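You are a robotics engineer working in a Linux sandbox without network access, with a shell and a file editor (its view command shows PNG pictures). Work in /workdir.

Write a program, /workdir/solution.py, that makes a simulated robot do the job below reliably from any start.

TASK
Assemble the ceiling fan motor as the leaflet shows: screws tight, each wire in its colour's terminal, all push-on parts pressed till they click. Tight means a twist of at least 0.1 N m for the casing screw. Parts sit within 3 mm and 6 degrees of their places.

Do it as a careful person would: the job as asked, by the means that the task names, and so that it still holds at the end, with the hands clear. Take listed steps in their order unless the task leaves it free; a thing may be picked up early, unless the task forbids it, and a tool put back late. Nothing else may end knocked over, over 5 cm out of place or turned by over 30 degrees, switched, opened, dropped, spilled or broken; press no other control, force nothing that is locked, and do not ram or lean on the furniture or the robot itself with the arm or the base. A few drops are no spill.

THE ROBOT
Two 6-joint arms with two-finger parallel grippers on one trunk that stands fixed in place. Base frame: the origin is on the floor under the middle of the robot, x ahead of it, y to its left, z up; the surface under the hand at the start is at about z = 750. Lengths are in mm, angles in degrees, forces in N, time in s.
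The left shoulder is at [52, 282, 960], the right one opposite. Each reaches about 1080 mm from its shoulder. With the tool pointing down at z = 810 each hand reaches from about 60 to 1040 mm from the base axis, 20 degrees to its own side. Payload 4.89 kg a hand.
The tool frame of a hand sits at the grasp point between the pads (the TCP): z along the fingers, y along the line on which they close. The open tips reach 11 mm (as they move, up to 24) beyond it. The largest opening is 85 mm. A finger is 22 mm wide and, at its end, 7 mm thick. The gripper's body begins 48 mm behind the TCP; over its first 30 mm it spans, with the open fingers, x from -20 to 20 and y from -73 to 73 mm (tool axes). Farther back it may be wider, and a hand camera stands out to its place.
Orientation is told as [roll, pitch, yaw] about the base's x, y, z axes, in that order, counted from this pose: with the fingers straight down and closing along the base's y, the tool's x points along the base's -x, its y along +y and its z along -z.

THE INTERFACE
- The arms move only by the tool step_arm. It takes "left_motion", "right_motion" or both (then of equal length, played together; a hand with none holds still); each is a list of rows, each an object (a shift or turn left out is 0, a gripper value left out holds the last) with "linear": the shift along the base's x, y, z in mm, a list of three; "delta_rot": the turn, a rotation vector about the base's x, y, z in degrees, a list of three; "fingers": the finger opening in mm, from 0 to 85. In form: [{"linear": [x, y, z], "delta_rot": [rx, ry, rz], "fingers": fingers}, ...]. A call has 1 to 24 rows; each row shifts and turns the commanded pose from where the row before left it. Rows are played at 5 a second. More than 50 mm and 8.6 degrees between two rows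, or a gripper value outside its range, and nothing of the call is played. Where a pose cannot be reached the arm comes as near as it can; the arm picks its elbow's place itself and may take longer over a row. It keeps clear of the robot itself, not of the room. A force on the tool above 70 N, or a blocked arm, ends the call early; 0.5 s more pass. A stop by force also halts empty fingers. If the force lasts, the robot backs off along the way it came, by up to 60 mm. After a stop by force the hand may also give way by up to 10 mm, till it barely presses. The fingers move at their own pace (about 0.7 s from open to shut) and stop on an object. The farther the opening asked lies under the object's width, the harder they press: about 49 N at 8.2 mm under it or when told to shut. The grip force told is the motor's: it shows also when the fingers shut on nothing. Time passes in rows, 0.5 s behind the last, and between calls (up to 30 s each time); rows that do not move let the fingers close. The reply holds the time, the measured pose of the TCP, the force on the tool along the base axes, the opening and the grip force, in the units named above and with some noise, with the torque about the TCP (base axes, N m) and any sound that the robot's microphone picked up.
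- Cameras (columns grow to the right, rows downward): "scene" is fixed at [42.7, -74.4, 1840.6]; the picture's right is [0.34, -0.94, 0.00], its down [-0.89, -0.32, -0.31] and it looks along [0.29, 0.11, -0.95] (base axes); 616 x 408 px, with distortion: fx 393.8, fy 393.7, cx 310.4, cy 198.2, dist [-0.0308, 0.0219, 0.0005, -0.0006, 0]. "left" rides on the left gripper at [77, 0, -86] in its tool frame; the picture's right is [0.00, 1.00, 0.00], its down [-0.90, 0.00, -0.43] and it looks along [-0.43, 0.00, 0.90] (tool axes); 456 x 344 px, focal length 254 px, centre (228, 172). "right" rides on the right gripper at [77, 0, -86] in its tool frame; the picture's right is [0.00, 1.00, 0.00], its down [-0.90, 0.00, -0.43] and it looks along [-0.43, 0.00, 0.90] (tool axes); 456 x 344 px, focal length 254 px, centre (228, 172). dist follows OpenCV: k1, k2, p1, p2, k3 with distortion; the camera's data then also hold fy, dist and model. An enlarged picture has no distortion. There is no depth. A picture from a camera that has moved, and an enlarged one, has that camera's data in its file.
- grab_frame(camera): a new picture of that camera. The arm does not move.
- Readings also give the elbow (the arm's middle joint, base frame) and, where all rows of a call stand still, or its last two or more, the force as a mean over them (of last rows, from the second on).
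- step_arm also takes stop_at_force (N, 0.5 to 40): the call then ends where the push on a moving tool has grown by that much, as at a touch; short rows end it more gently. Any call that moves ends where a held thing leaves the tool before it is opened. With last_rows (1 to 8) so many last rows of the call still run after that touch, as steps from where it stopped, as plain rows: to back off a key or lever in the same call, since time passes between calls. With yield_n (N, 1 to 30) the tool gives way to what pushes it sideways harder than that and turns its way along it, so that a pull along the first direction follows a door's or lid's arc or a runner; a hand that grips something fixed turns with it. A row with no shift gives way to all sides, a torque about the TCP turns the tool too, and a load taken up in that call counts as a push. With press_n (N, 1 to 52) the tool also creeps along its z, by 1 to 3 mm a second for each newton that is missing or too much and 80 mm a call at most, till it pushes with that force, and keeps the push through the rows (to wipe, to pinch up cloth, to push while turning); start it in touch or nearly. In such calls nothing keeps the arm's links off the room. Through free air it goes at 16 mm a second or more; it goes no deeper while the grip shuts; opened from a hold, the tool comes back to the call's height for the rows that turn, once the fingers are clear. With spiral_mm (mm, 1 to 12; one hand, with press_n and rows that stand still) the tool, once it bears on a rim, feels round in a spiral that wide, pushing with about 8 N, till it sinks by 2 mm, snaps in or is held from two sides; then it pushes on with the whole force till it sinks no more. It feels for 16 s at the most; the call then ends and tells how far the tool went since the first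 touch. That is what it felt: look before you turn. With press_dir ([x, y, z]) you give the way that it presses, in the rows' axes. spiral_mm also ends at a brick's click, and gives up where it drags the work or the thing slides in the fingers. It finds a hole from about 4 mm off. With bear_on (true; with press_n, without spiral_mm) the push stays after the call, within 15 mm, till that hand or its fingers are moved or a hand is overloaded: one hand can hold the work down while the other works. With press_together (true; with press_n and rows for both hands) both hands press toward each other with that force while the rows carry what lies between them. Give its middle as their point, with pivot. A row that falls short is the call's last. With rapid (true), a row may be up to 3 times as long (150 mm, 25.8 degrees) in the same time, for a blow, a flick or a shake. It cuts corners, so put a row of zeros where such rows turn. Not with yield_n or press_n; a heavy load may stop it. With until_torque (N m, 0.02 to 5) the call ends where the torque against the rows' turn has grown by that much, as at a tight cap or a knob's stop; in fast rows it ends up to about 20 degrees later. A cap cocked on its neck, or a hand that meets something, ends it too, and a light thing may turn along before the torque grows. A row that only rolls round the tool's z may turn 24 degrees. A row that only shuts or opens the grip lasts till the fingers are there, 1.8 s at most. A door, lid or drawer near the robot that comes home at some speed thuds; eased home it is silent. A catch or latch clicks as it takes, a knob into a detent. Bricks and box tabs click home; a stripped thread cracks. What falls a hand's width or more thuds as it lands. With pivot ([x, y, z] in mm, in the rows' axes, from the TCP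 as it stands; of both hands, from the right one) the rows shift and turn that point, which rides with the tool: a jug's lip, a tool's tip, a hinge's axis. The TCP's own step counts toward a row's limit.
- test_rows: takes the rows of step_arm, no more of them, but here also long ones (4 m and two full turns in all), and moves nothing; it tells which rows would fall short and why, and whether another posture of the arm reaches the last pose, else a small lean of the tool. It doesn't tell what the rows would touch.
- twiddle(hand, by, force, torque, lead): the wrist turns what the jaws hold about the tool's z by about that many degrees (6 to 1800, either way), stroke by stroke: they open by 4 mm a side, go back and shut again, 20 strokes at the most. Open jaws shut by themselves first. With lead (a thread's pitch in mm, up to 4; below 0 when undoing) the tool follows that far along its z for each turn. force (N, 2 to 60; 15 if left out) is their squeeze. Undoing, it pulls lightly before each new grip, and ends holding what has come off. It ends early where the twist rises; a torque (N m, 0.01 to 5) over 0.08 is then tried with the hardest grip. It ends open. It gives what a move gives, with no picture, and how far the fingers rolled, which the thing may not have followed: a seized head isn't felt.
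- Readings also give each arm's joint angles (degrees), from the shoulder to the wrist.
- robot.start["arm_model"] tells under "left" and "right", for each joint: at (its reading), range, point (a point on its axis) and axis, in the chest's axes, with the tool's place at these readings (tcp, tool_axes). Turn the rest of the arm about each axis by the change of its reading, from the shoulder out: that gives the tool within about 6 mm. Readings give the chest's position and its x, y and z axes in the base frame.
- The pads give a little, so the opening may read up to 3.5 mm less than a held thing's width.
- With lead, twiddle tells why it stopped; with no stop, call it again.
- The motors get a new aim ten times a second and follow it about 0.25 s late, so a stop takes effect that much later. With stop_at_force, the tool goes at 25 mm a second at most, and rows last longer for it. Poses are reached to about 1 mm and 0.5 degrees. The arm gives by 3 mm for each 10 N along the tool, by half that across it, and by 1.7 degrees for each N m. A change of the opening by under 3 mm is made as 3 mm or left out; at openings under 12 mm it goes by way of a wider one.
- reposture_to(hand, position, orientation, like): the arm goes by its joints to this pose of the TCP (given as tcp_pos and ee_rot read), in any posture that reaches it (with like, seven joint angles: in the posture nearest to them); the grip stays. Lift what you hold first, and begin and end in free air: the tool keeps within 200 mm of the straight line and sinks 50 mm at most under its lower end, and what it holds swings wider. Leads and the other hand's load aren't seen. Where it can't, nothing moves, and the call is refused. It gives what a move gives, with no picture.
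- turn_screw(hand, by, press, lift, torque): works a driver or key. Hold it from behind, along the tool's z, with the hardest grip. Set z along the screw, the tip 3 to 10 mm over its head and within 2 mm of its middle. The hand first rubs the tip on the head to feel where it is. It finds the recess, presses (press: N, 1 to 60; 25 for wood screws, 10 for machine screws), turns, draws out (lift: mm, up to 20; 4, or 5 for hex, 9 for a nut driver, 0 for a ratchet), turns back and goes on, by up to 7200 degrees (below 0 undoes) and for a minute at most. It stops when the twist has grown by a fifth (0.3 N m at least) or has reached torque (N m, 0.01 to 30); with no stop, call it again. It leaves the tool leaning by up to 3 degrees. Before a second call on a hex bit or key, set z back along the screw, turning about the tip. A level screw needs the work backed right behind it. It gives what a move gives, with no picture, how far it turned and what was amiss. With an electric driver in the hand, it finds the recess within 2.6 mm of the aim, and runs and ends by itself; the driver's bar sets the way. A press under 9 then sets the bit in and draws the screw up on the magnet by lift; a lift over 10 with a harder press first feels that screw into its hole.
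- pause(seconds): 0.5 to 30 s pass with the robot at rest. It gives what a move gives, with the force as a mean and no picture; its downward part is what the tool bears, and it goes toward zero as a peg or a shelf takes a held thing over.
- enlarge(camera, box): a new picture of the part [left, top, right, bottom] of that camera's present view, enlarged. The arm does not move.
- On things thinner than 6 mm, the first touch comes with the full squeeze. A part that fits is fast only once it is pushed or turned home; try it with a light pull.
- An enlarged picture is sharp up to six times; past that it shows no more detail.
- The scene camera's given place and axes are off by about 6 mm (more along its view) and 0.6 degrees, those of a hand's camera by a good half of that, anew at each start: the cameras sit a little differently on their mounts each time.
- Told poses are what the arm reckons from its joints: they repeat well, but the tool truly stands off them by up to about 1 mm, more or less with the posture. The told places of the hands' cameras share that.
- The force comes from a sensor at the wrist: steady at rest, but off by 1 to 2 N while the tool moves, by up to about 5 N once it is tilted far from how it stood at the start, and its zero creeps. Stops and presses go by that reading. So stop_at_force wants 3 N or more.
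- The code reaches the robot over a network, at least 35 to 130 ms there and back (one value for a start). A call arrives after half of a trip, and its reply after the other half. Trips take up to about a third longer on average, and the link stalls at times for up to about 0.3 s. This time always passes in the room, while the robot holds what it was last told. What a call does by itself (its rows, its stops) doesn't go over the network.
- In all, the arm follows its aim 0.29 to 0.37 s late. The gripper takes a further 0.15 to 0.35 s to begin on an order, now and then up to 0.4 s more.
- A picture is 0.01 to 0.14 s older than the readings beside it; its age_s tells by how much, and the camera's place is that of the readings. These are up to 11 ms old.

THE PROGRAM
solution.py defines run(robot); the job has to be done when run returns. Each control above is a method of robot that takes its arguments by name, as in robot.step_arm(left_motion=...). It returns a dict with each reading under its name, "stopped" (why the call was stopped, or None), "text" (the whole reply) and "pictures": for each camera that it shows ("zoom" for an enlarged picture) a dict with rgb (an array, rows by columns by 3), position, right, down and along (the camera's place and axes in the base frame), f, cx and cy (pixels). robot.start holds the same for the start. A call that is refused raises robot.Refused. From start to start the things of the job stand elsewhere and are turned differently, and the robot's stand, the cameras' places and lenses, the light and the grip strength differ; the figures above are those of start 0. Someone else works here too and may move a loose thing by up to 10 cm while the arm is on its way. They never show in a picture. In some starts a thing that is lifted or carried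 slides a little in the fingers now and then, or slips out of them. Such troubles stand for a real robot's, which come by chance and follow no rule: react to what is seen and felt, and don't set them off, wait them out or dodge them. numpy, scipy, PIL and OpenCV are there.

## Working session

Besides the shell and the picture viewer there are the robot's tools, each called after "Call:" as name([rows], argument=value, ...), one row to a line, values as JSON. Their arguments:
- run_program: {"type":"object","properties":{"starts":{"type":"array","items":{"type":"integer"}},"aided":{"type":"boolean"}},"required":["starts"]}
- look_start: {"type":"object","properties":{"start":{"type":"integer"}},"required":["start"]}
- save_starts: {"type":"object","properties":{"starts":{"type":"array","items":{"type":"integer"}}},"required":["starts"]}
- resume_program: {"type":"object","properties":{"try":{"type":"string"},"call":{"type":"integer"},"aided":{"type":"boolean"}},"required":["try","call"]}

Start 0 reads:
t: 0.0
left_tcp_pos: [604.2, 253.8, 1001.4]
left_ee_rot: [0.0, 0.0, 0.0]
left_force: [-0.1, 0.0, -0.1]
left_ft_torque: [0.0, -0.02, 0.0]
left_opening: 85.2
left_gripper_force: 0.1
left_joint angles: [3.3, 11.4, 0.0, 98.4, 109.9, 90.0, 3.3]
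left_elbow: [144.0, 408.1, 1377.1]
right_tcp_pos: [535.0, -166.9, 1105.1]
right_ee_rot: [0.0, 0.0, 0.0]
right_force: [0.1, 0.0, -0.2]
right_ft_torque: [0.0, 0.01, 0.0]
right_opening: 85.2
right_gripper_force: 0.1
right_joint angles: [13.6, 4.2, 0.0, 91.2, 95.4, 90.0, 13.6]
right_elbow: [89.1, -405.9, 1384.1]
chest position: [0.1, 0.1, 960.1]
chest axes: [[1.0, 0.0, 0.0], [0.0, 1.0, 0.0], [0.0, 0.0, 1.0]]
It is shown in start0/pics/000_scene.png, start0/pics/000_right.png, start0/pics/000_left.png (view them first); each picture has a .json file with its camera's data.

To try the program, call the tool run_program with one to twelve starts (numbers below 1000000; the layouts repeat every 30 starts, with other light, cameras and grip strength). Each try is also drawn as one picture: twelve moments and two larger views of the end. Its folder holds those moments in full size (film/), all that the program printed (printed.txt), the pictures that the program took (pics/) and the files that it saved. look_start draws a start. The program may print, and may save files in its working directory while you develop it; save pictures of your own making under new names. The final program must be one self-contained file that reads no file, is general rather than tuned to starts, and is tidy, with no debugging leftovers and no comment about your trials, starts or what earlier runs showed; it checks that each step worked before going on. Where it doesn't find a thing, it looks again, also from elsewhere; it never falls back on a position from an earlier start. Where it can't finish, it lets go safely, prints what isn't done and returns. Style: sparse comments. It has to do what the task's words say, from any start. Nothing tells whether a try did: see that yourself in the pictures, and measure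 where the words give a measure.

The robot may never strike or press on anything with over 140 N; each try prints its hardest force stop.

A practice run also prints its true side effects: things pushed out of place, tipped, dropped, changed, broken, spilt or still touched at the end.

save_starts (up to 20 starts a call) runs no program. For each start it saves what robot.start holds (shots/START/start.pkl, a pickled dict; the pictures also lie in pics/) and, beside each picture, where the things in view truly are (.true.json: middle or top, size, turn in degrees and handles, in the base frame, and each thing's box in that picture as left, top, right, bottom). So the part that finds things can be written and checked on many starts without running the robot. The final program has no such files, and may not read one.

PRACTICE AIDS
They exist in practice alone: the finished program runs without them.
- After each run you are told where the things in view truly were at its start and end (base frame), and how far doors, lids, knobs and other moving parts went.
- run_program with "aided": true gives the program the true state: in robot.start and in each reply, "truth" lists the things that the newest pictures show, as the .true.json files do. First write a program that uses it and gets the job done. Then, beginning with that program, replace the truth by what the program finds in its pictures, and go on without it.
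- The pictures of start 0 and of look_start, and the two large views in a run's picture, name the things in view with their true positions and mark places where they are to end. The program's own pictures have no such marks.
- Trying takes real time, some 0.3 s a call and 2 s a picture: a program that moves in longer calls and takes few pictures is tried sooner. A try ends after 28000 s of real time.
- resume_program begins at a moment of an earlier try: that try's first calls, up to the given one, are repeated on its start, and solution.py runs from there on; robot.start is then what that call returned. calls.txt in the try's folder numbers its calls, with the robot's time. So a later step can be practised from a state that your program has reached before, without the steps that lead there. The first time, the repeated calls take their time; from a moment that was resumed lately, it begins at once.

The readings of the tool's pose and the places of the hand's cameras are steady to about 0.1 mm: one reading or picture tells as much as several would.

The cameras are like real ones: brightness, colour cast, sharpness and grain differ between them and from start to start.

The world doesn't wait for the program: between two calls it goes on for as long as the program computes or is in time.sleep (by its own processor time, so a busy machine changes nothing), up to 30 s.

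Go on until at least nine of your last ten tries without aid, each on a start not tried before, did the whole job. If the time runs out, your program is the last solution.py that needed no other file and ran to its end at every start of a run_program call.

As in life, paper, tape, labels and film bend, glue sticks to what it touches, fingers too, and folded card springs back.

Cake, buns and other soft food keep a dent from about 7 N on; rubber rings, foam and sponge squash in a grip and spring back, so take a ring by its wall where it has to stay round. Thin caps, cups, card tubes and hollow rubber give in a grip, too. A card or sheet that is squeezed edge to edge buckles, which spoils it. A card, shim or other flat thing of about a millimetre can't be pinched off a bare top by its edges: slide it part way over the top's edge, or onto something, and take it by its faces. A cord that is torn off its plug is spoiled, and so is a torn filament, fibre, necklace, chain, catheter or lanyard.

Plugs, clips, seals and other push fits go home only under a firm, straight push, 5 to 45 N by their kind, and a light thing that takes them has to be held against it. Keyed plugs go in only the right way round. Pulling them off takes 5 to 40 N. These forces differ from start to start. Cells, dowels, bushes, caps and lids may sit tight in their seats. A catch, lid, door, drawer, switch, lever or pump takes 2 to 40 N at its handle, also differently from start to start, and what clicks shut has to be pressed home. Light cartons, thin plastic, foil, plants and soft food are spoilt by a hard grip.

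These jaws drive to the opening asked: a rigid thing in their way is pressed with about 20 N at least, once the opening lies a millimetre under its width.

```bash
cd /workdir; ls -laR . | head -50; cat start0/pics/*.json; nproc; free -g; python3 -V
```

```text
.:
total 16
drwxr-xr-x  4 agent agent 4096 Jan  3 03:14 .
drwxr-xr-x 22 root  root  4096 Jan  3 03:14 ..
drwxr-xr-x  2 agent agent 4096 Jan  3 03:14 pics
drwxr-xr-x  3 agent agent 4096 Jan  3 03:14 start0

./pics:
total 8
drwxr-xr-x 2 agent agent 4096 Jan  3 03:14 .
drwxr-xr-x 4 agent agent 4096 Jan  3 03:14 ..

./start0:
total 12
drwxr-xr-x 3 agent agent 4096 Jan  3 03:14 .
drwxr-xr-x 4 agent agent 4096 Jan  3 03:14 ..
drwxr-xr-x 2 agent agent 4096 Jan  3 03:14 pics

./start0/pics:
total 800
drwxr-xr-x 2 agent agent   4096 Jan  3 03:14 .
drwxr-xr-x 3 agent agent   4096 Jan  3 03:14 ..
-rw-r--r-- 1 agent agent    194 Jan  1  1970 000_left.json
-rw-r--r-- 1 agent agent 201667 Jan  1  1970 000_left.png
-rw-r--r-- 1 agent agent    195 Jan  1  1970 000_right.json
-rw-r--r-- 1 agent agent 214437 Jan  1  1970 000_right.png
-rw-r--r-- 1 agent agent    271 Jan  1  1970 000_scene.json
-rw-r--r-- 1 agent agent 375923 Jan  1  1970 000_scene.png
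{"position": [525.7, 253.0, 1087.6], "right": [-0.0013, 1.0, -0.0004], "down": [0.9022, 0.0014, 0.4313], "along": [0.4313, 0.0002, -0.9022], "f": 253.5, "cx": 228.0, "cy": 172.0, "age_s": 0.032}{"position": [457.6, -166.1, 1191.5], "right": [-0.0013, 1.0, -0.0002], "down": [0.9024, 0.0012, 0.4308], "along": [0.4308, 0.0003, -0.9024], "f": 253.5, "cx": 228.0, "cy": 172.0, "age_s": 0.051}{"position": [42.7, -74.4, 1840.6], "right": [0.338, -0.9411, 0.0], "down": [-0.8941, -0.3211, -0.3122], "along": [0.2939, 0.1055, -0.95], "f": 393.8, "cx": 310.4, "cy": 198.2, "fy": 393.7, "dist": [-0.0308, 0.0219, 0.0005, -0.0006, 0], "model": "radial", "age_s": 0.071}2
               total        used        free      shared  buff/cache   available
Mem:               3           0           3           0           0           3
Swap:              0           0           0
Python 3.13.15
```

View /workdir/start0/pics/000_scene.png

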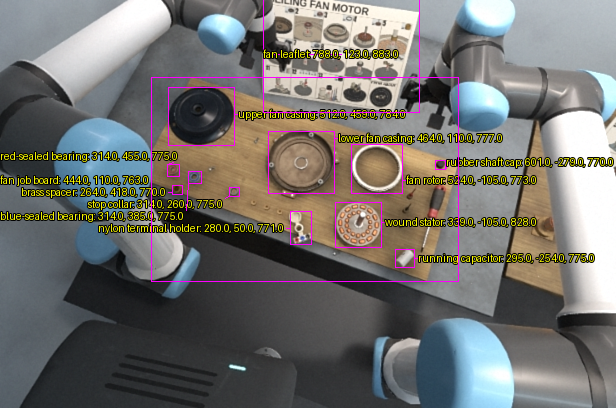

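View /workdir/start0/pics/000_right.png

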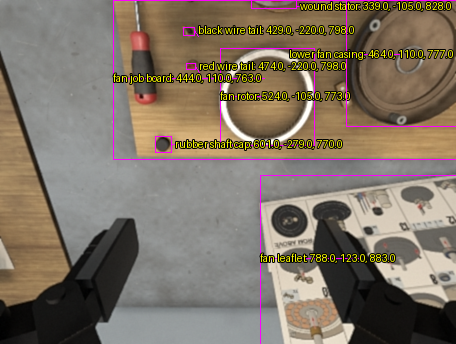

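View /workdir/start0/pics/000_left.png

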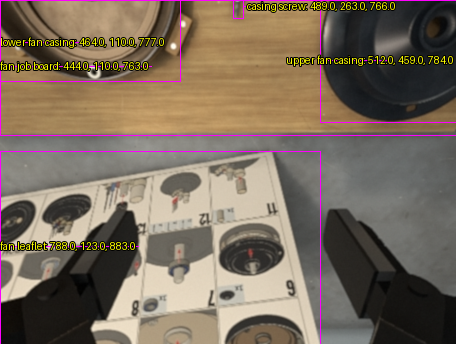

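Call:
save_starts(starts=[0,1,2,3,4,5,6,7,8,9])

```text
shots/0: start.pkl, pics/000_scene.true.json, pics/000_right.true.json, pics/000_left.true.json
shots/1: start.pkl, pics/000_scene.true.json, pics/000_right.true.json, pics/000_left.true.json
shots/2: start.pkl, pics/000_scene.true.json, pics/000_right.true.json, pics/000_left.true.json
shots/3: start.pkl, pics/000_scene.true.json, pics/000_right.true.json, pics/000_left.true.json
shots/4: start.pkl, pics/000_scene.true.json, pics/000_right.true.json, pics/000_left.true.json
shots/5: start.pkl, pics/000_scene.true.json, pics/000_right.true.json, pics/000_left.true.json
shots/6: start.pkl, pics/000_scene.true.json, pics/000_right.true.json, pics/000_left.true.json
shots/7: start.pkl, pics/000_scene.true.json, pics/000_right.true.json, pics/000_left.true.json
shots/8: start.pkl, pics/000_scene.true.json, pics/000_right.true.json, pics/000_left.true.json
shots/9: start.pkl, pics/000_scene.true.json, pics/000_right.true.json, pics/000_left.true.json
```

```bash
cd /workdir; cat > solution.py <<'E'
import numpy as np
from PIL import Image
def run(robot):
    print({k:(v if k!='pictures' else list(v)) for k,v in robot.start.items()})
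    for i,b in enumerate([[255,0,425,115],[260,0,345,60],[335,0,420,60],[260,50,345,110],[335,55,420,115],[145,75,300,215],[260,120,460,280]]):
        r=robot.enlarge(camera='scene',box=b)
        print(r['text'])
        z=r['pictures']['zoom']
        print({k:v for k,v in z.items() if k!='rgb'},z['rgb'].shape)
E
```

```text
(no output)
```

Call:
run_program(starts=[0], aided=true)

```text
start 0: the program ran to its end; ended at 0 s after 7 calls; force stops 0; side effects: none; picture: runs/002_start0/film.png
truly, at the start (base frame, mm): fan rotor middle [524.0, -105.0, 773.0], turned -90.0 degrees; wound stator middle [339.0, -105.0, 828.0], turned -177.0 degrees; brass spacer middle [264.0, 418.0, 770.0], turned 114.0 degrees; upper fan casing middle [512.0, 459.0, 784.0], turned 163.0 degrees; stop collar middle [314.0, 260.0, 775.0], turned -90.0 degrees; red-sealed bearing middle [314.0, 455.0, 775.0], turned -90.0 degrees; blue-sealed bearing middle [314.0, 385.0, 775.0], turned -90.0 degrees; casing screw middle [489.0, 263.0, 766.0], turned -8.0 degrees; nylon terminal holder middle [280.0, 50.0, 771.0], turned -142.0 degrees; running capacitor middle [295.0, -254.0, 775.0], turned -116.0 degrees; red wire tail middle [474.0, -220.0, 798.0], turned -90.0 degrees; black wire tail middle [429.0, -220.0, 798.0], turned -90.0 degrees; rubber shaft cap middle [601.0, -279.0, 770.0], turned 44.0 degrees; fan leaflet middle [788.0, 123.0, 883.0], turned -80.0 degrees; lower fan casing middle [464.0, 110.0, 777.0], turned -90.0 degrees; fan job board middle [444.0, 110.0, 763.0], turned -90.0 degrees
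truly, at the end (base frame, mm): fan rotor middle [524.0, -105.0, 773.0], turned -90.0 degrees; wound stator middle [339.0, -105.0, 828.0], turned -177.0 degrees; brass spacer middle [264.0, 418.0, 770.0], turned 114.0 degrees; upper fan casing middle [512.0, 459.0, 784.0], turned 163.0 degrees; stop collar middle [314.0, 260.0, 775.0], turned -90.0 degrees; red-sealed bearing middle [314.0, 455.0, 775.0], turned -90.0 degrees; blue-sealed bearing middle [314.0, 385.0, 775.0], turned -90.0 degrees; casing screw middle [489.0, 263.0, 766.0], turned -8.0 degrees; casing screw middle [249.0, -75.0, 754.0], turned -107.0 degrees; nylon terminal holder middle [280.0, 50.0, 771.0], turned -142.0 degrees; running capacitor middle [295.0, -254.0, 775.0], turned -116.0 degrees; red wire tail middle [474.0, -220.0, 798.0], turned -90.0 degrees; blue wire tail middle [384.0, -220.0, 798.0], turned -90.0 degrees; black wire tail middle [429.0, -220.0, 798.0], turned -90.0 degrees; rubber shaft cap middle [601.0, -279.0, 770.0], turned 44.0 degrees; fan leaflet middle [788.0, 123.0, 883.0], turned -80.0 degrees
0], [88.6, -405.9, 423.9], [467.9, -314.0, 387.2], [438.0, -190.5, 387.2], [535.1, -167.0, 287.2]], 'axis': [[0.0, 0.0, 1.0], [-0.2355, 0.9719, 0.0], [0.0, 0.0, 0.0], [-0.2355, 0.9719, 0.0], [0.2355, -0.9719, 0.0], [-0.9719, -0.2355, 0.0], [0.0, 0.0001, -1.0]], 'slides': [False, False, False, False, False, False, False], 'tcp': [535.1, -166.9, 145.1], 'tool_axes': [[-1.0, 0.0, 0.0], [0.0, 1.0, 0.0001], [0.0, 0.0001, -1.0]]}}}
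3.52 times; it has an f, cx and cy of its own
{'position': array([  42.7,  -74.4, 1840.6]), 'right': array([ 0.338 , -0.9411,  0.    ]), 'down': array([-0.8941, -0.3211, -0.3122]), 'along': array([ 0.2939,  0.1055, -0.95  ]), 'f': 1384.9, 'cx': 202.5, 'cy': 703.6, 'age_s': 0.121} (411, 616, 3)
6.73 times; it has an f, cx and cy of its own
{'position': array([  42.7,  -74.4, 1840.6]), 'right': array([ 0.338 , -0.9411,  0.    ]), 'down': array([-0.8941, -0.3211, -0.3122]), 'along': array([ 0.2939,  0.1055, -0.95  ]), 'f': 2650.2, 'cx': 360.8, 'cy': 1344.4, 'age_s': 0.114} (411, 616, 3)
6.71 times; it has an f, cx and cy of its own
{'position': array([  42.7,  -74.4, 1840.6]), 'right': array([ 0.338 , -0.9411,  0.    ]), 'down': array([-0.8941, -0.3211, -0.3122]), 'along': array([ 0.2939,  0.1055, -0.95  ]), 'f': 2643.0, 'cx': -146.6, 'cy': 1342.4, 'age_s': 0.098} (411, 616, 3)
6.78 times; it has an f, cx and cy of its own
{'position': array([  42.7,  -74.4, 1840.6]), 'right': array([ 0.338 , -0.9411,  0.    ]), 'down': array([-0.8941, -0.3211, -0.3122]), 'along': array([ 0.2939,  0.1055, -0.95  ]), 'f': 2668.5, 'cx': 361.4, 'cy': 1009.3, 'age_s': 0.081} (411, 616, 3)
6.75 times; it has an f, cx and cy of its own
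{'position': array([  42.7,  -74.4, 1840.6]), 'right': array([ 0.338 , -0.9411,  0.    ]), 'down': array([-0.8941, -0.3211, -0.3122]), 'along': array([ 0.2939,  0.1055, -0.95  ]), 'f': 2657.5, 'cx': -147.6, 'cy': 973.0, 'age_s': 0.075} (411, 616, 3)
2.91 times; it has an f, cx and cy of its own
{'position': array([  42.7,  -74.4, 1840.6]), 'right': array([ 0.338 , -0.9411,  0.    ]), 'down': array([-0.8941, -0.3211, -0.3122]), 'along': array([ 0.2939,  0.1055, -0.95  ]), 'f': 1147.5, 'cx': 565.5, 'cy': 361.6, 'age_s': 0.068} (411, 616, 3)
2.55 times; it has an f, cx and cy of its own
{'position': array([  42.7,  -74.4, 1840.6]), 'right': array([ 0.338 , -0.9411,  0.    ]), 'down': array([-0.8941, -0.3211, -0.3122]), 'along': array([ 0.2939,  0.1055, -0.95  ]), 'f': 1005.0, 'cx': 180.3, 'cy': 200.7, 'age_s': 0.118} (411, 616, 3)
```

```bash
cd /workdir; ls -R runs/002_start0; head -c 6000 runs/002_start0/printed.txt; echo; cat shots/0/pics/000_scene.true.json; ls shots/0/pics
```

```text
runs/002_start0:
calls.txt
film
film.png
pics
printed.txt
solution.py

runs/002_start0/film:
00_0s.png
01_0s.png
02_0s.png
03_0s.png
04_0s.png
05_0s.png
06_0s.png
07_0s.png
08_0s.png
09_0s.png
10_0s.png
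11_0s.png

runs/002_start0/pics:
000_left.json
000_left.png
000_right.json
000_right.png
000_scene.json
000_scene.png
001_zoom.json
001_zoom.png
002_zoom.json
002_zoom.png
003_zoom.json
003_zoom.png
004_zoom.json
004_zoom.png
005_zoom.json
005_zoom.png
006_zoom.json
006_zoom.png
007_zoom.json
007_zoom.png
{'stopped': None, 'text': 't: 0.0\nleft_tcp_pos: [604.2, 253.8, 1001.4]\nleft_ee_rot: [0.0, 0.0, 0.0]\nleft_force: [-0.1, 0.0, -0.1]\nleft_ft_torque: [0.0, -0.02, 0.0]\nleft_opening: 85.2\nleft_gripper_force: 0.1\nleft_joint angles: [3.3, 11.4, 0.0, 98.4, 109.9, 90.0, 3.3]\nleft_elbow: [144.0, 408.1, 1377.1]\nright_tcp_pos: [535.0, -166.9, 1105.1]\nright_ee_rot: [0.0, 0.0, 0.0]\nright_force: [0.1, 0.0, -0.2]\nright_ft_torque: [0.0, 0.01, 0.0]\nright_opening: 85.2\nright_gripper_force: 0.1\nright_joint angles: [13.6, 4.2, 0.0, 91.2, 95.4, 90.0, 13.6]\nright_elbow: [89.1, -405.9, 1384.1]\nchest position: [0.1, 0.1, 960.1]\nchest axes: [[1.0, 0.0, 0.0], [0.0, 1.0, 0.0], [0.0, 0.0, 1.0]]', 't': 0.0, 'left_tcp_pos': [604.2, 253.8, 1001.4], 'left_ee_rot': [0.0, 0.0, 0.0], 'left_force': [-0.1, 0.0, -0.1], 'left_ft_torque': [0.0, -0.02, 0.0], 'left_opening': 85.2, 'left_gripper_force': 0.1, 'left_joint angles': [3.3, 11.4, 0.0, 98.4, 109.9, 90.0, 3.3], 'left_elbow': [144.0, 408.1, 1377.1], 'right_tcp_pos': [535.0, -166.9, 1105.1], 'right_ee_rot': [0.0, 0.0, 0.0], 'right_force': [0.1, 0.0, -0.2], 'right_ft_torque': [0.0, 0.01, 0.0], 'right_opening': 85.2, 'right_gripper_force': 0.1, 'right_joint angles': [13.6, 4.2, 0.0, 91.2, 95.4, 90.0, 13.6], 'right_elbow': [89.1, -405.9, 1384.1], 'chest position': [0.1, 0.1, 960.1], 'chest axes': [[1.0, 0.0, 0.0], [0.0, 1.0, 0.0], [0.0, 0.0, 1.0]], 'truth': [{'name': 'fan rotor', 'centre': [524.0, -105.0, 773.0], 'size': [148.0, 148.0, 21.0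], 'yaw': -90.0, 'tilt': 0, 'foot_top_z': [762.0, 783.0]}, {'name': 'wound stator', 'centre': [339.0, -105.0, 828.0], 'size': [122.0, 122.0, 121.0], 'yaw': -177.0, 'tilt': 0, 'foot_top_z': [768.0, 889.0]}, {'name': 'brass spacer', 'centre': [264.0, 418.0, 770.0], 'size': [24.0, 22.0, 17.0], 'yaw': 114.0, 'tilt': 0, 'foot_top_z': [762.0, 779.0]}, {'name': 'upper fan casing', 'centre': [512.0, 459.0, 784.0], 'size': [203.0, 203.0, 43.0], 'yaw': 163.0, 'tilt': 0, 'foot_top_z': [762.0, 805.0]}, {'name': 'stop collar', 'centre': [314.0, 260.0, 775.0], 'size': [26.0, 25.0, 10.0], 'yaw': -90.0, 'tilt': 0, 'foot_top_z': [770.0, 780.0]}, {'name': 'red-sealed bearing', 'centre': [314.0, 455.0, 775.0], 'size': [32.0, 32.0, 10.0], 'yaw': -90.0, 'tilt': 0, 'foot_top_z': [770.0, 780.0]}, {'name': 'blue-sealed bearing', 'centre': [314.0, 385.0, 775.0], 'size': [35.0, 35.0, 11.0], 'yaw': -90.0, 'tilt': 0, 'foot_top_z': [770.0, 781.0]}, {'name': 'casing screw', 'centre': [489.0, 263.0, 766.0], 'size': [11.0, 11.0, 20.0], 'yaw': -8.0, 'tilt': 79, 'foot_top_z': [759.0, 773.0]}, {'name': 'nylon terminal holder', 'centre': [280.0, 50.0, 771.0], 'size': [88.0, 48.0, 18.0], 'yaw': -142.0, 'tilt': 0, 'foot_top_z': [762.0, 780.0]}, {'name': 'running capacitor', 'centre': [295.0, -254.0, 775.0], 'size': [27.0, 27.0, 46.0], 'yaw': -116.0, 'tilt': 90, 'foot_top_z': [762.0, 789.0]}, {'name': 'red wire tail', 'centre': [474.0, -220.0, 798.0], 'size': [8.0, 8.0, 67.0], 'yaw': -90.0, 'tilt': 0, 'foot_top_z': [765.0, 832.0]}, {'name': 'black wire tail', 'centre': [429.0, -220.0, 798.0], 'size': [8.0, 8.0, 67.0], 'yaw': -90.0, 'tilt': 0, 'foot_top_z': [765.0, 832.0]}, {'name': 'rubber shaft cap', 'centre': [601.0, -279.0, 770.0], 'size': [24.0, 24.0, 17.0], 'yaw': 44.0, 'tilt': 0, 'foot_top_z': [762.0, 779.0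]}, {'name': 'fan leaflet', 'centre': [788.0, 123.0, 883.0], 'size': [420.0, 193.0, 265.0], 'yaw': -80.0, 'tilt': 0, 'foot_top_z': [750.0, 1015.0]}, {'name': 'lower fan casing', 'centre': [464.0, 110.0, 777.0], 'size': [192.0, 192.0, 31.0], 'yaw': -90.0, 'tilt': 0, 'foot_top_z': [762.0, 793.0]}, {'name': 'fan job board', 'centre': [444.0, 110.0, 763.0], 'size': [880.0, 370.0, 26.0], 'yaw': -90.0, 'tilt': 0, 'foot_top_z': [750.0, 776.0]}], 'pictures': ['scene', 'right', 'left'], 'arm_model': {'left': {'at': [3.34, 11.41, 0.01, 98.44, 109.87, 89.98, 3.34], 'range': [[-170.0, 170.0], [-95.0, 112.0], [0.0, 0.0], [2.0, 164.0], [-66.0, 273.0], [-170.0, 170.0], [-175.0, 175.0]], 'point': [[60.0, 420.0, 0.0], [51.9, 282.2, 0.0], [51.9, 282.2, 0.0], [143.5, 408.1, 416.6], [511.6, 386.6, 283.5], [504.2, 259.8, 283.5], [604.1, 253.9, 183.5]], 'axis': [[0.0, 0.0, -1.0], [0.0583, 0.9983, 0.0], [0.0, 0.0, 0.0], [0.0583, 0.9983, 0.0], [-0.0583, -0.9983, 0.0], [0.9983, -0.0583, 0.0004], [-0.0003, 0.0003, 1.0]], 'slides': [False, False, False, False, False, False, False], 'tcp': [604.1, 253.9, 41.5], 'tool_axes': [[-1.0, 0.0001, -0.0003], [0.0001, 1.0, -0.0003], [0.0003, -0.0003, -1.0]]}, 'right': {'at': [13.62, 4.2, 0.0, 91.18, 95.37, 89.99, 13.62], 'range': [[-170.0, 170.0], [-95.0, 112.0], [0.0, 0.0], [2.0, 164.0], [-66.0, 273.0], [-170.0, 170.0], [-175.0, 175.0]], 'point': [[60.0, -420.0, 0.0], [27.5, -285.9, 0.0], [27.5, -285.9, 0.0], [88.6, -405.9, 423.9], [467.9, -314.0, 387.2], [438.0, -190.5, 387.2], [535.1, -167.0, 287.2]], 'axis': [[0.0, 0.0, 1.0], [-0.2355, 0.9719, 0.0], [0.0, 0.0, 0.0], [-0.2355, 0.9719, 0.0], [0.2355, -0.9719, 0.0], [-0.9719, -0.2355, 0.0], [0.0, 0.0001, -1.0]], 'slides': [False, False, False, False, False, False, False], 'tcp': [535.1, -166.9, 145.1], 'tool_axes':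 [[-1.0, 0.0, 0.0], [0.0, 1.0, 0.0001], [0.0, 0.0001, -1.0]]}}}
3.52 times; it has an f, cx and cy of its own
{'position': array([  42.7,  -74.4, 1840.6]), 'right': array([ 0.338 , -0.9411,  0.    ]), 'down': array([-0.8941, -0.3211, -0.3122]), 'along': array([ 0.2939,  0.1055, -0.95  ]), 'f': 1384.9, 'cx': 202.5, 'cy': 703.6, 'age_s': 0.121} (411, 616, 3)
6.73 times; it has an f, cx and cy of its own
{'position': array([  42.7,  -74.4, 1840.6]), 'right': array([ 0.338 , -0.9411,  0.    ]), 'down': array([-0.8941, -0.3211, -0.3122]), 'along': array([ 0.2939,  0.1055, -0.95  ]), 'f': 2650.2, 'cx': 360.8, 'cy': 1344.4, 'age_s': 0.114} (411, 616, 3)
6.71 times; it has an f, cx and cy of its own
{'position': array([  42.7,  -74.4, 1840.6]), 'right': array([ 0.338 , -0.9411,  0.    ]), 'down': array([-0.8941, -0.3211, -0.3122]), 'along': array([ 0.2939,  0.1055, -0.95  ]), 'f': 2643.0,
{"time_s": 0.0, "things": [{"name": "fan rotor", "centre": [524.0, -105.0, 773.0], "size": [148.0, 148.0, 21.0], "yaw": -90.0, "tilt": 0, "foot_top_z": [762.0, 783.0], "box": [351, 144, 402, 193]}, {"name": "wound stator", "centre": [339.0, -105.0, 828.0], "size": [122.0, 122.0, 121.0], "yaw": -177.0, "tilt": 0, "foot_top_z": [768.0, 889.0], "box": [335, 202, 381, 247]}, {"name": "brass spacer", "centre": [264.0, 418.0, 770.0], "size": [24.0, 22.0, 17.0], "yaw": 114.0, "tilt": 0, "foot_top_z": [762.0, 779.0], "box": [172, 185, 182, 194]}, {"name": "upper fan casing", "centre": [512.0, 459.0, 784.0], "size": [203.0, 203.0, 43.0], "yaw": 163.0, "tilt": 0, "foot_top_z": [762.0, 805.0], "box": [168, 87, 234, 145]}, {"name": "stop collar", "centre": [314.0, 260.0, 775.0], "size": [26.0, 25.0, 10.0], "yaw": -90.0, "tilt": 0, "foot_top_z": [770.0, 780.0], "box": [229, 187, 239, 196]}, {"name": "red-sealed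 bearing", "centre": [314.0, 455.0, 775.0], "size": [32.0, 32.0, 10.0], "yaw": -90.0, "tilt": 0, "foot_top_z": [770.0, 780.0], "box": [167, 164, 179, 176]}, {"name": "blue-sealed bearing", "centre": [314.0, 385.0, 775.0], "size": [35.0, 35.0, 11.0], "yaw": -90.0, "tilt": 0, "foot_top_z": [770.0, 781.0], "box": [188, 171, 201, 183]}, {"name": "casing screw", "centre": [489.0, 263.0, 766.0], "size": [11.0, 11.0, 20.0], "yaw": -8.0, "tilt": 79, "foot_top_z": [759.0, 773.0]}, {"name": "nylon terminal holder", "centre": [280.0, 50.0, 771.0], "size": [88.0, 48.0, 18.0], "yaw": -142.0, "tilt": 0, "foot_top_z": [762.0, 780.0], "box": [290, 211, 311, 244]}, {"name": "running capacitor", "centre": [295.0, -254.0, 775.0], "size": [27.0, 27.0, 46.0], "yaw": -116.0, "tilt": 90, "foot_top_z": [762.0, 789.0], "box": [395, 249, 414, 267]}, {"name": "red wire tail", "centre": [474.0, -220.0, 798.0], "size": [8.0, 8.0, 67.0], "yaw": -90.0, "tilt": 0, "foot_top_z": [765.0, 832.0]}, {"name": "black wire tail", "centre": [429.0, -220.0, 798.0], "size": [8.0, 8.0, 67.0], "yaw": -90.0, "tilt": 0, "foot_top_z": [765.0, 832.0]}, {"name": "rubber shaft cap", "centre": [601.0, -279.0, 770.0], "size": [24.0, 24.0, 17.0], "yaw": 44.0, "tilt": 0, "foot_top_z": [762.0, 779.0], "box": [435, 160, 445, 169]}, {"name": "fan leaflet", "centre": [788.0, 123.0, 883.0], "size": [420.0, 193.0, 265.0], "yaw": -80.0, "tilt": 0, "foot_top_z": [750.0, 1015.0], "box": [263, -8, 419, 112]}, {"name": "lower fan casing", "centre": [464.0, 110.0, 777.0], "size": [192.0, 192.0, 31.0], "yaw": -90.0, "tilt": 0, "foot_top_z": [762.0, 793.0], "box": [268, 131, 334, 193]}, {"name": "fan job board", "centre": [444.0, 110.0, 763.0], "size": [880.0, 370.0, 26.0], "yaw": -90.0, "tilt": 0, "foot_top_z": [750.0, 776.0], "box": [151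, 77, 458, 281]}]}000_left.json
000_left.png
000_left.true.json
000_right.json
000_right.png
000_right.true.json
000_scene.json
000_scene.png
000_scene.true.json
```

View /workdir/runs/002_start0/pics/001_zoom.png

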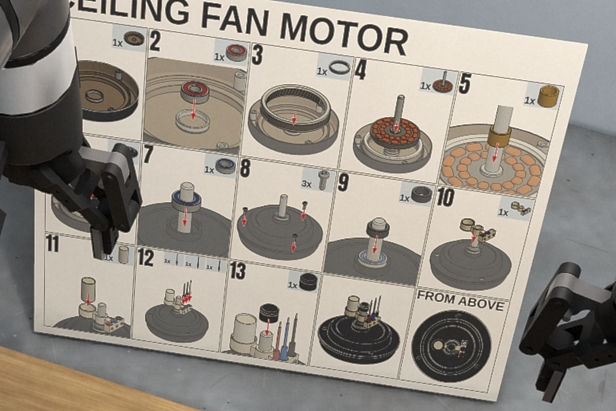

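View /workdir/runs/002_start0/film.png

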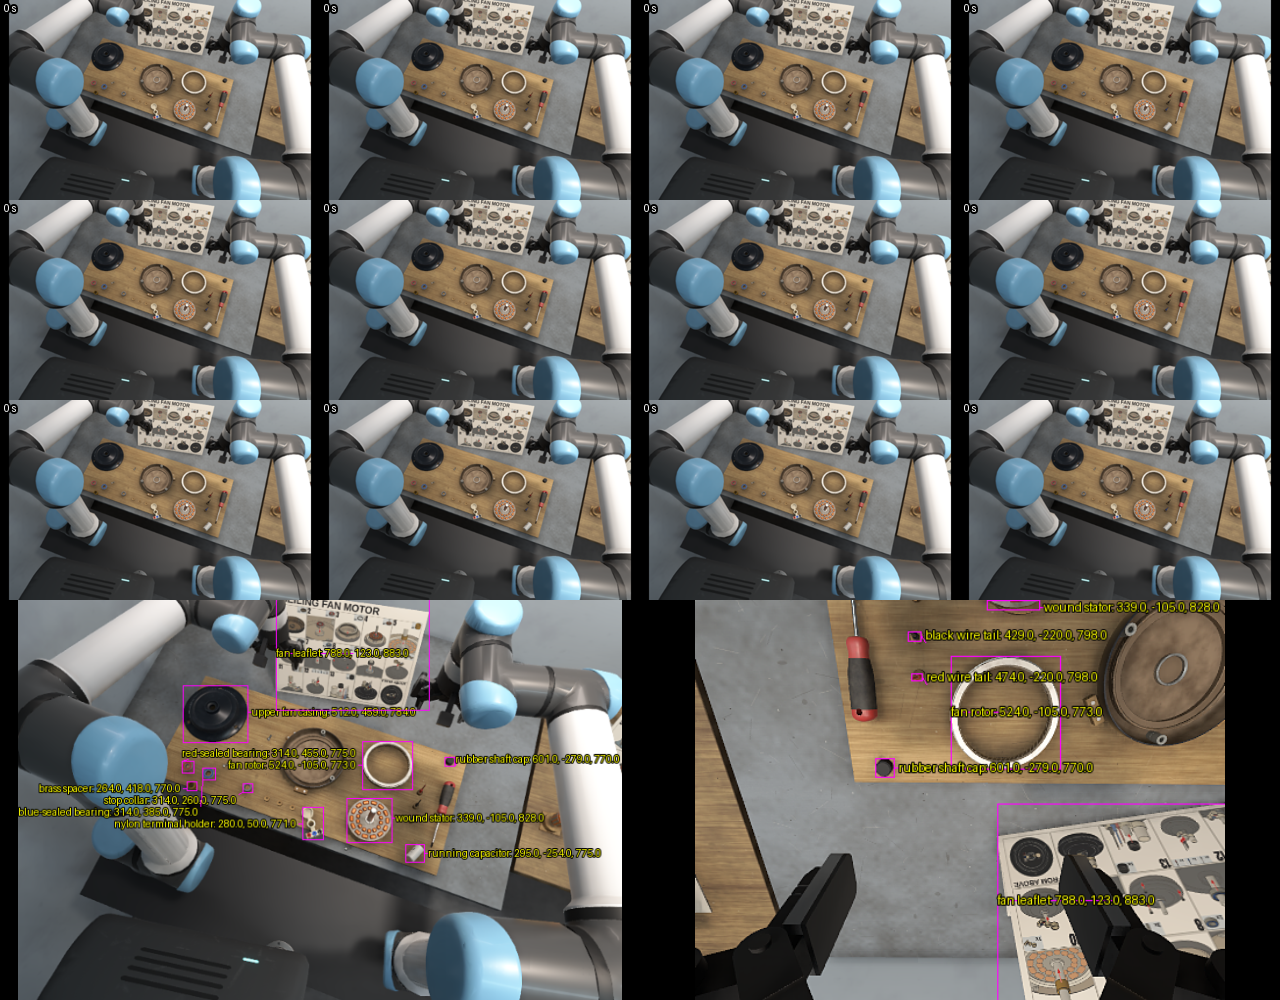

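View /workdir/runs/002_start0/pics/006_zoom.png

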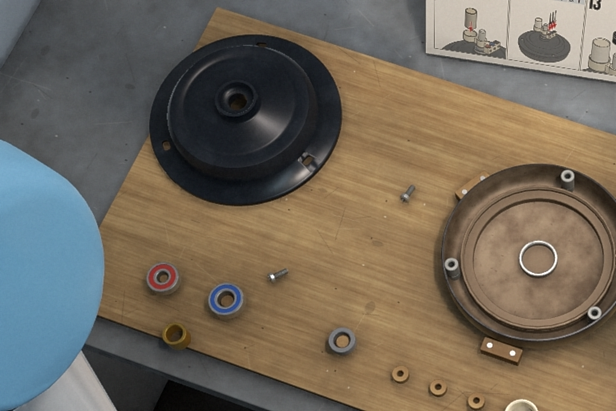

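View /workdir/runs/002_start0/pics/007_zoom.png

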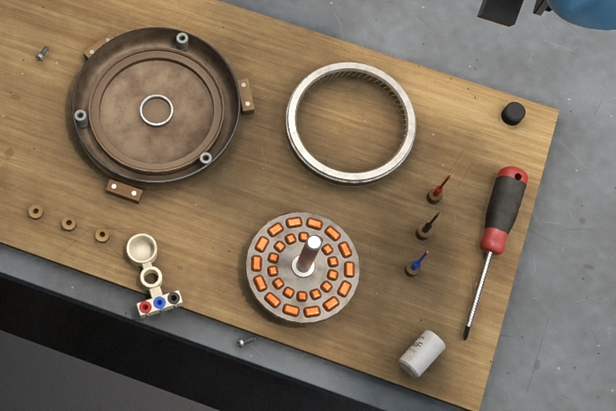

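```bash
cd /workdir; cat > mont.py <<'E'
import sys
from PIL import Image, ImageDraw
def mont(files,out,cols=2,scale=1.0,label=True):
    ims=[Image.open(f).convert('RGB') for f in files]
    ims=[i.resize((int(i.width*scale),int(i.height*scale)),Image.LANCZOS) for i in ims]
    w=max(i.width for i in ims);h=max(i.height for i in ims)
    rows=(len(ims)+cols-1)//cols
    M=Image.new('RGB',(w*cols,h*rows))
    for k,i in enumerate(ims):
        if label: ImageDraw.Draw(i).text((3,3),files[k][-28:],fill=(255,255,0))
        M.paste(i,((k%cols)*w,(k//cols)*h))
    M.save(out)
if __name__=='__main__':
    mont(sys.argv[4:],sys.argv[1],int(sys.argv[2]),float(sys.argv[3]))
E
python3 mont.py m.png 3 1 shots/{1,2,3,4,5,6,7,8,9}/pics/000_scene.png
python3 - <<'E'
import json,pickle,numpy as np
for s in range(10):
    d=pickle.load(open(f'shots/{s}/start.pkl','rb'))
    T={}
    for c in ['scene','left','right']:
        for t in json.load(open(f'shots/{s}/pics/000_{c}.true.json'))['things']:
            T[(t['name'],tuple(t['centre']))]=t
    b=[t for t in T.values() if t['name']=='fan job board'][0]
    print(s,d['left_tcp_pos'],d['right_tcp_pos'],d['left_ee_rot'],d['right_ee_rot'],d['chest position'],d['pictures']['scene']['position'],b['centre'],b['yaw'])
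    a=np.radians(b['yaw']+90);R=np.array([[np.cos(a),np.sin(a)],[-np.sin(a),np.cos(a)]])
    for k in sorted(T):
        t=T[k];p=R@(np.array(t['centre'][:2])-b['centre'][:2])
        print('   %-22s'%t['name'],p.round(),t['centre'][2],t['yaw'],t['tilt'],t['size'] if s<2 else '')
E
```

```text
0 [604.2, 253.8, 1001.4] [535.0, -166.9, 1105.1] [0.0, 0.0, 0.0] [0.0, 0.0, 0.0] [0.1, 0.1, 960.1] [  42.7  -74.4 1840.6] [444.0, 110.0, 763.0] -90.0
   black wire tail        [ -15. -330.] 798.0 -90.0 0 [8.0, 8.0, 67.0]
   blue-sealed bearing    [-130.  275.] 775.0 -90.0 0 [35.0, 35.0, 11.0]
   brass spacer           [-180.  308.] 770.0 114.0 0 [24.0, 22.0, 17.0]
   casing screw           [ 45. 153.] 766.0 -8.0 79 [11.0, 11.0, 20.0]
   fan job board          [0. 0.] 763.0 -90.0 0 [880.0, 370.0, 26.0]
   fan leaflet            [344.  13.] 883.0 -80.0 0 [420.0, 193.0, 265.0]
   fan rotor              [  80. -215.] 773.0 -90.0 0 [148.0, 148.0, 21.0]
   lower fan casing       [20.  0.] 777.0 -90.0 0 [192.0, 192.0, 31.0]
   nylon terminal holder  [-164.  -60.] 771.0 -142.0 0 [88.0, 48.0, 18.0]
   red wire tail          [  30. -330.] 798.0 -90.0 0 [8.0, 8.0, 67.0]
   red-sealed bearing     [-130.  345.] 775.0 -90.0 0 [32.0, 32.0, 10.0]
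   rubber shaft cap       [ 157. -389.] 770.0 44.0 0 [24.0, 24.0, 17.0]
   running capacitor      [-149. -364.] 775.0 -116.0 90 [27.0, 27.0, 46.0]
   stop collar            [-130.  150.] 775.0 -90.0 0 [26.0, 25.0, 10.0]
   upper fan casing       [ 68. 349.] 784.0 163.0 0 [203.0, 203.0, 43.0]
   wound stator           [-105. -215.] 828.0 -177.0 0 [122.0, 122.0, 121.0]Traceback (most recent call last):
  File "<stdin>", line 8, in <module>
IndexError: list index out of range
```

View /workdir/m.png

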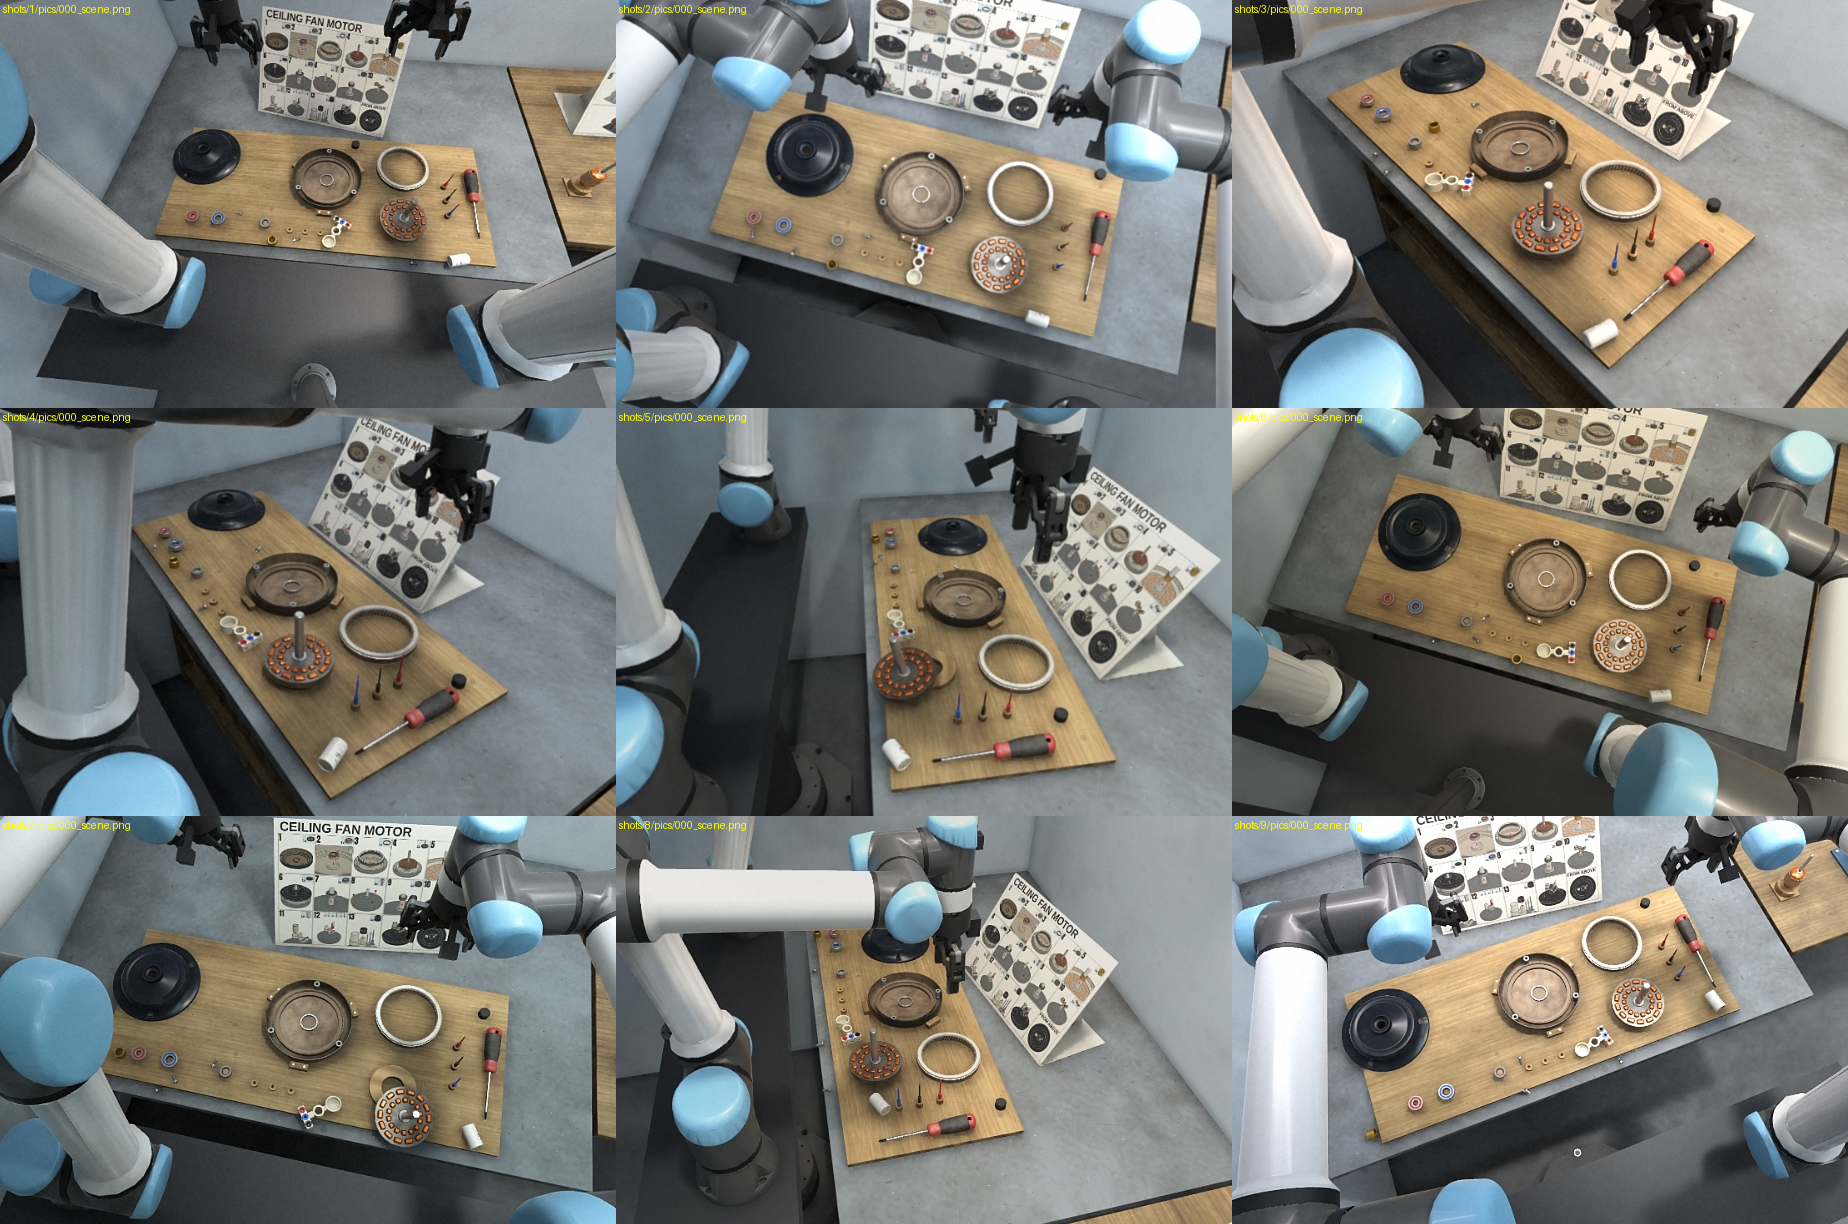

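```bash
cd /workdir; python3 - <<'E'
import json,pickle,numpy as np
for s in range(10):
    d=pickle.load(open(f'shots/{s}/start.pkl','rb'))
    T={}
    for c in ['scene','left','right']:
        for t in json.load(open(f'shots/{s}/pics/000_{c}.true.json'))['things']:
            T[(t['name'],tuple(t['centre']))]=t
    b=[t for t in T.values() if t['name']=='lower fan casing'][0]
    print(s,d['left_tcp_pos'],d['right_tcp_pos'],d['left_ee_rot'],d['right_ee_rot'],d['chest position'],d['pictures']['scene']['position'],d['pictures']['scene']['f'],d['pictures']['left']['f'],b['centre'],b['yaw'])
    a=np.radians(b['yaw']+90);R=np.array([[np.cos(a),np.sin(a)],[-np.sin(a),np.cos(a)]])
    o=[]
    for k in sorted(T):
        t=T[k];p=R@(np.array(t['centre'][:2])-b['centre'][:2])
        o.append('%s(%d,%d,%d y%d%s)'%(t['name'].replace('fan ','').replace('-sealed','')[:10],round(p[0]),round(p[1]),t['centre'][2],t['yaw']-b['yaw'],' t%d'%t['tilt'] if t['tilt'] else ''))
    print('   ',' '.join(o))
E
```

```text
0 [604.2, 253.8, 1001.4] [535.0, -166.9, 1105.1] [0.0, 0.0, 0.0] [0.0, 0.0, 0.0] [0.1, 0.1, 960.1] [  42.7  -74.4 1840.6] 393.8 253.5 [464.0, 110.0, 777.0] -90.0
    black wire(-35,-330,798 y0) blue beari(-150,275,775 y0) brass spac(-200,308,770 y204) casing scr(25,153,766 y82 t79) job board(-20,0,763 y0) leaflet(324,13,883 y10) rotor(60,-215,773 y0) lower casi(0,0,777 y0) nylon term(-184,-60,771 y-52) red wire t(10,-330,798 y0) red bearin(-150,345,775 y0) rubber sha(137,-389,770 y134) running ca(-169,-364,775 y-26 t90) stop colla(-150,150,775 y0) upper casi(48,349,784 y253) wound stat(-125,-215,828 y-87)Traceback (most recent call last):
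  File "<stdin>", line 8, in <module>
IndexError: list index out of range
```

```bash
cd /workdir; cat > solution.py <<'E'
import numpy as np
from PIL import Image
def run(robot):
    r=robot.step_arm(left_motion=[{'linear':[-10,30,10]}]*8,right_motion=[{'linear':[-10,-30,0]}]*8)
    print(r['text'],r['pictures'].keys())
    r=robot.grab_frame(camera='scene')
    print(r['text'])
    x0,y0=259,18
    for j in range(3):
        for i in range(3):
            cx=290+i*52-j*6; cy=38+j*27+i*6
            r=robot.enlarge(camera='scene',box=[cx-36,cy-24,cx+36,cy+24])
E
ls
```

```text
m.png
mont.py
pics
runs
shots
solution.py
start0
```

Call:
run_program(starts=[7])

```text
start 7: the program ran to its end; ended at 3 s after 11 calls; force stops 0; side effects: none; picture: runs/003_start7/film.png
truly, at the start (base frame, mm): fan rotor middle [524.0, -155.0, 773.0], turned -90.0 degrees; wound stator middle [289.0, -178.0, 824.0], turned -6.0 degrees; brass spacer middle [308.0, 449.0, 770.0], turned -19.0 degrees; upper fan casing middle [495.0, 429.0, 784.0], turned -21.0 degrees; stop collar middle [314.0, 210.0, 775.0], turned -90.0 degrees; red-sealed bearing middle [314.0, 405.0, 775.0], turned -90.0 degrees; blue-sealed bearing middle [314.0, 335.0, 775.0], turned -90.0 degrees; casing screw middle [251.0, 342.0, 754.0], turned -114.0 degrees; casing screw middle [277.0, 316.0, 766.0], turned 96.0 degrees; casing screw middle [330.0, 241.0, 766.0], turned -65.0 degrees; nylon terminal holder middle [276.0, -6.0, 771.0], turned 127.0 degrees; running capacitor middle [286.0, -318.0, 776.0], turned 120.0 degrees; red wire tail middle [474.0, -270.0, 798.0], turned -90.0 degrees; blue wire tail middle [384.0, -270.0, 798.0], turned -90.0 degrees; black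 wire tail middle [429.0, -270.0, 798.0], turned -90.0 degrees; rubber shaft cap middle [567.0, -323.0, 770.0], turned -33.0 degrees
truly, at the end (base frame, mm): fan rotor middle [524.0, -155.0, 773.0], turned -90.0 degrees; wound stator middle [289.0, -178.0, 824.0], turned -6.0 degrees; brass spacer middle [308.0, 449.0, 770.0], turned -19.0 degrees; upper fan casing middle [495.0, 429.0, 784.0], turned -21.0 degrees; stop collar middle [314.0, 210.0, 775.0], turned -90.0 degrees; red-sealed bearing middle [314.0, 405.0, 775.0], turned -90.0 degrees; blue-sealed bearing middle [314.0, 335.0, 775.0], turned -90.0 degrees; casing screw middle [251.0, 342.0, 754.0], turned -114.0 degrees; casing screw middle [277.0, 316.0, 766.0], turned 96.0 degrees; casing screw middle [330.0, 241.0, 766.0], turned -65.0 degrees; nylon terminal holder middle [276.0, -6.0, 771.0], turned 127.0 degrees; running capacitor middle [286.0, -318.0, 776.0], turned 120.0 degrees; red wire tail middle [474.0, -270.0, 798.0], turned -90.0 degrees; blue wire tail middle [384.0, -270.0, 798.0], turned -90.0 degrees; black wire tail middle [429.0, -270.0, 798.0], turned -90.0 degrees; rubber shaft cap middle [567.0, -323.0, 770.0], turned -33.0 degrees
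t: 2.3
left_tcp_pos: [576.7, 537.0, 1114.3]
left_ee_rot: [-0.1, -0.2, 0.0]
left_force: [-0.7, -0.7, 0.1]
left_ft_torque: [0.1, -0.09, -0.01]
left_opening: 85.2
left_gripper_force: 0.0
left_joint angles: [-27.5, 2.8, 0.0, 91.3, 94.2, 89.8, -27.5]
left_elbow: [81.9, 423.1, 1383.9]
right_tcp_pos: [458.9, -392.1, 1072.5]
right_ee_rot: [0.2, -0.2, 0.0]
right_force: [0.1, 0.4, 0.1]
right_ft_torque: [-0.05, 0.03, -0.01]
right_opening: 85.2
right_gripper_force: 0.1
right_joint angles: [-15.8, -15.3, 0.0, 113.4, 98.2, 89.7, -15.8]
right_elbow: [-45.9, -383.0, 1370.0]
left joints allow a turn about the tool's z of: [140.0, -200.0]
right joints allow a turn about the tool's z of: [190.0, -160.0]
chest position: [0.1, -0.1, 960.1]
chest axes: [[1.0, 0.0001, 0.0], [-0.0001, 1.0, 0.0001], [0.0, -0.0001, 1.0]] dict_keys([])
taken
```

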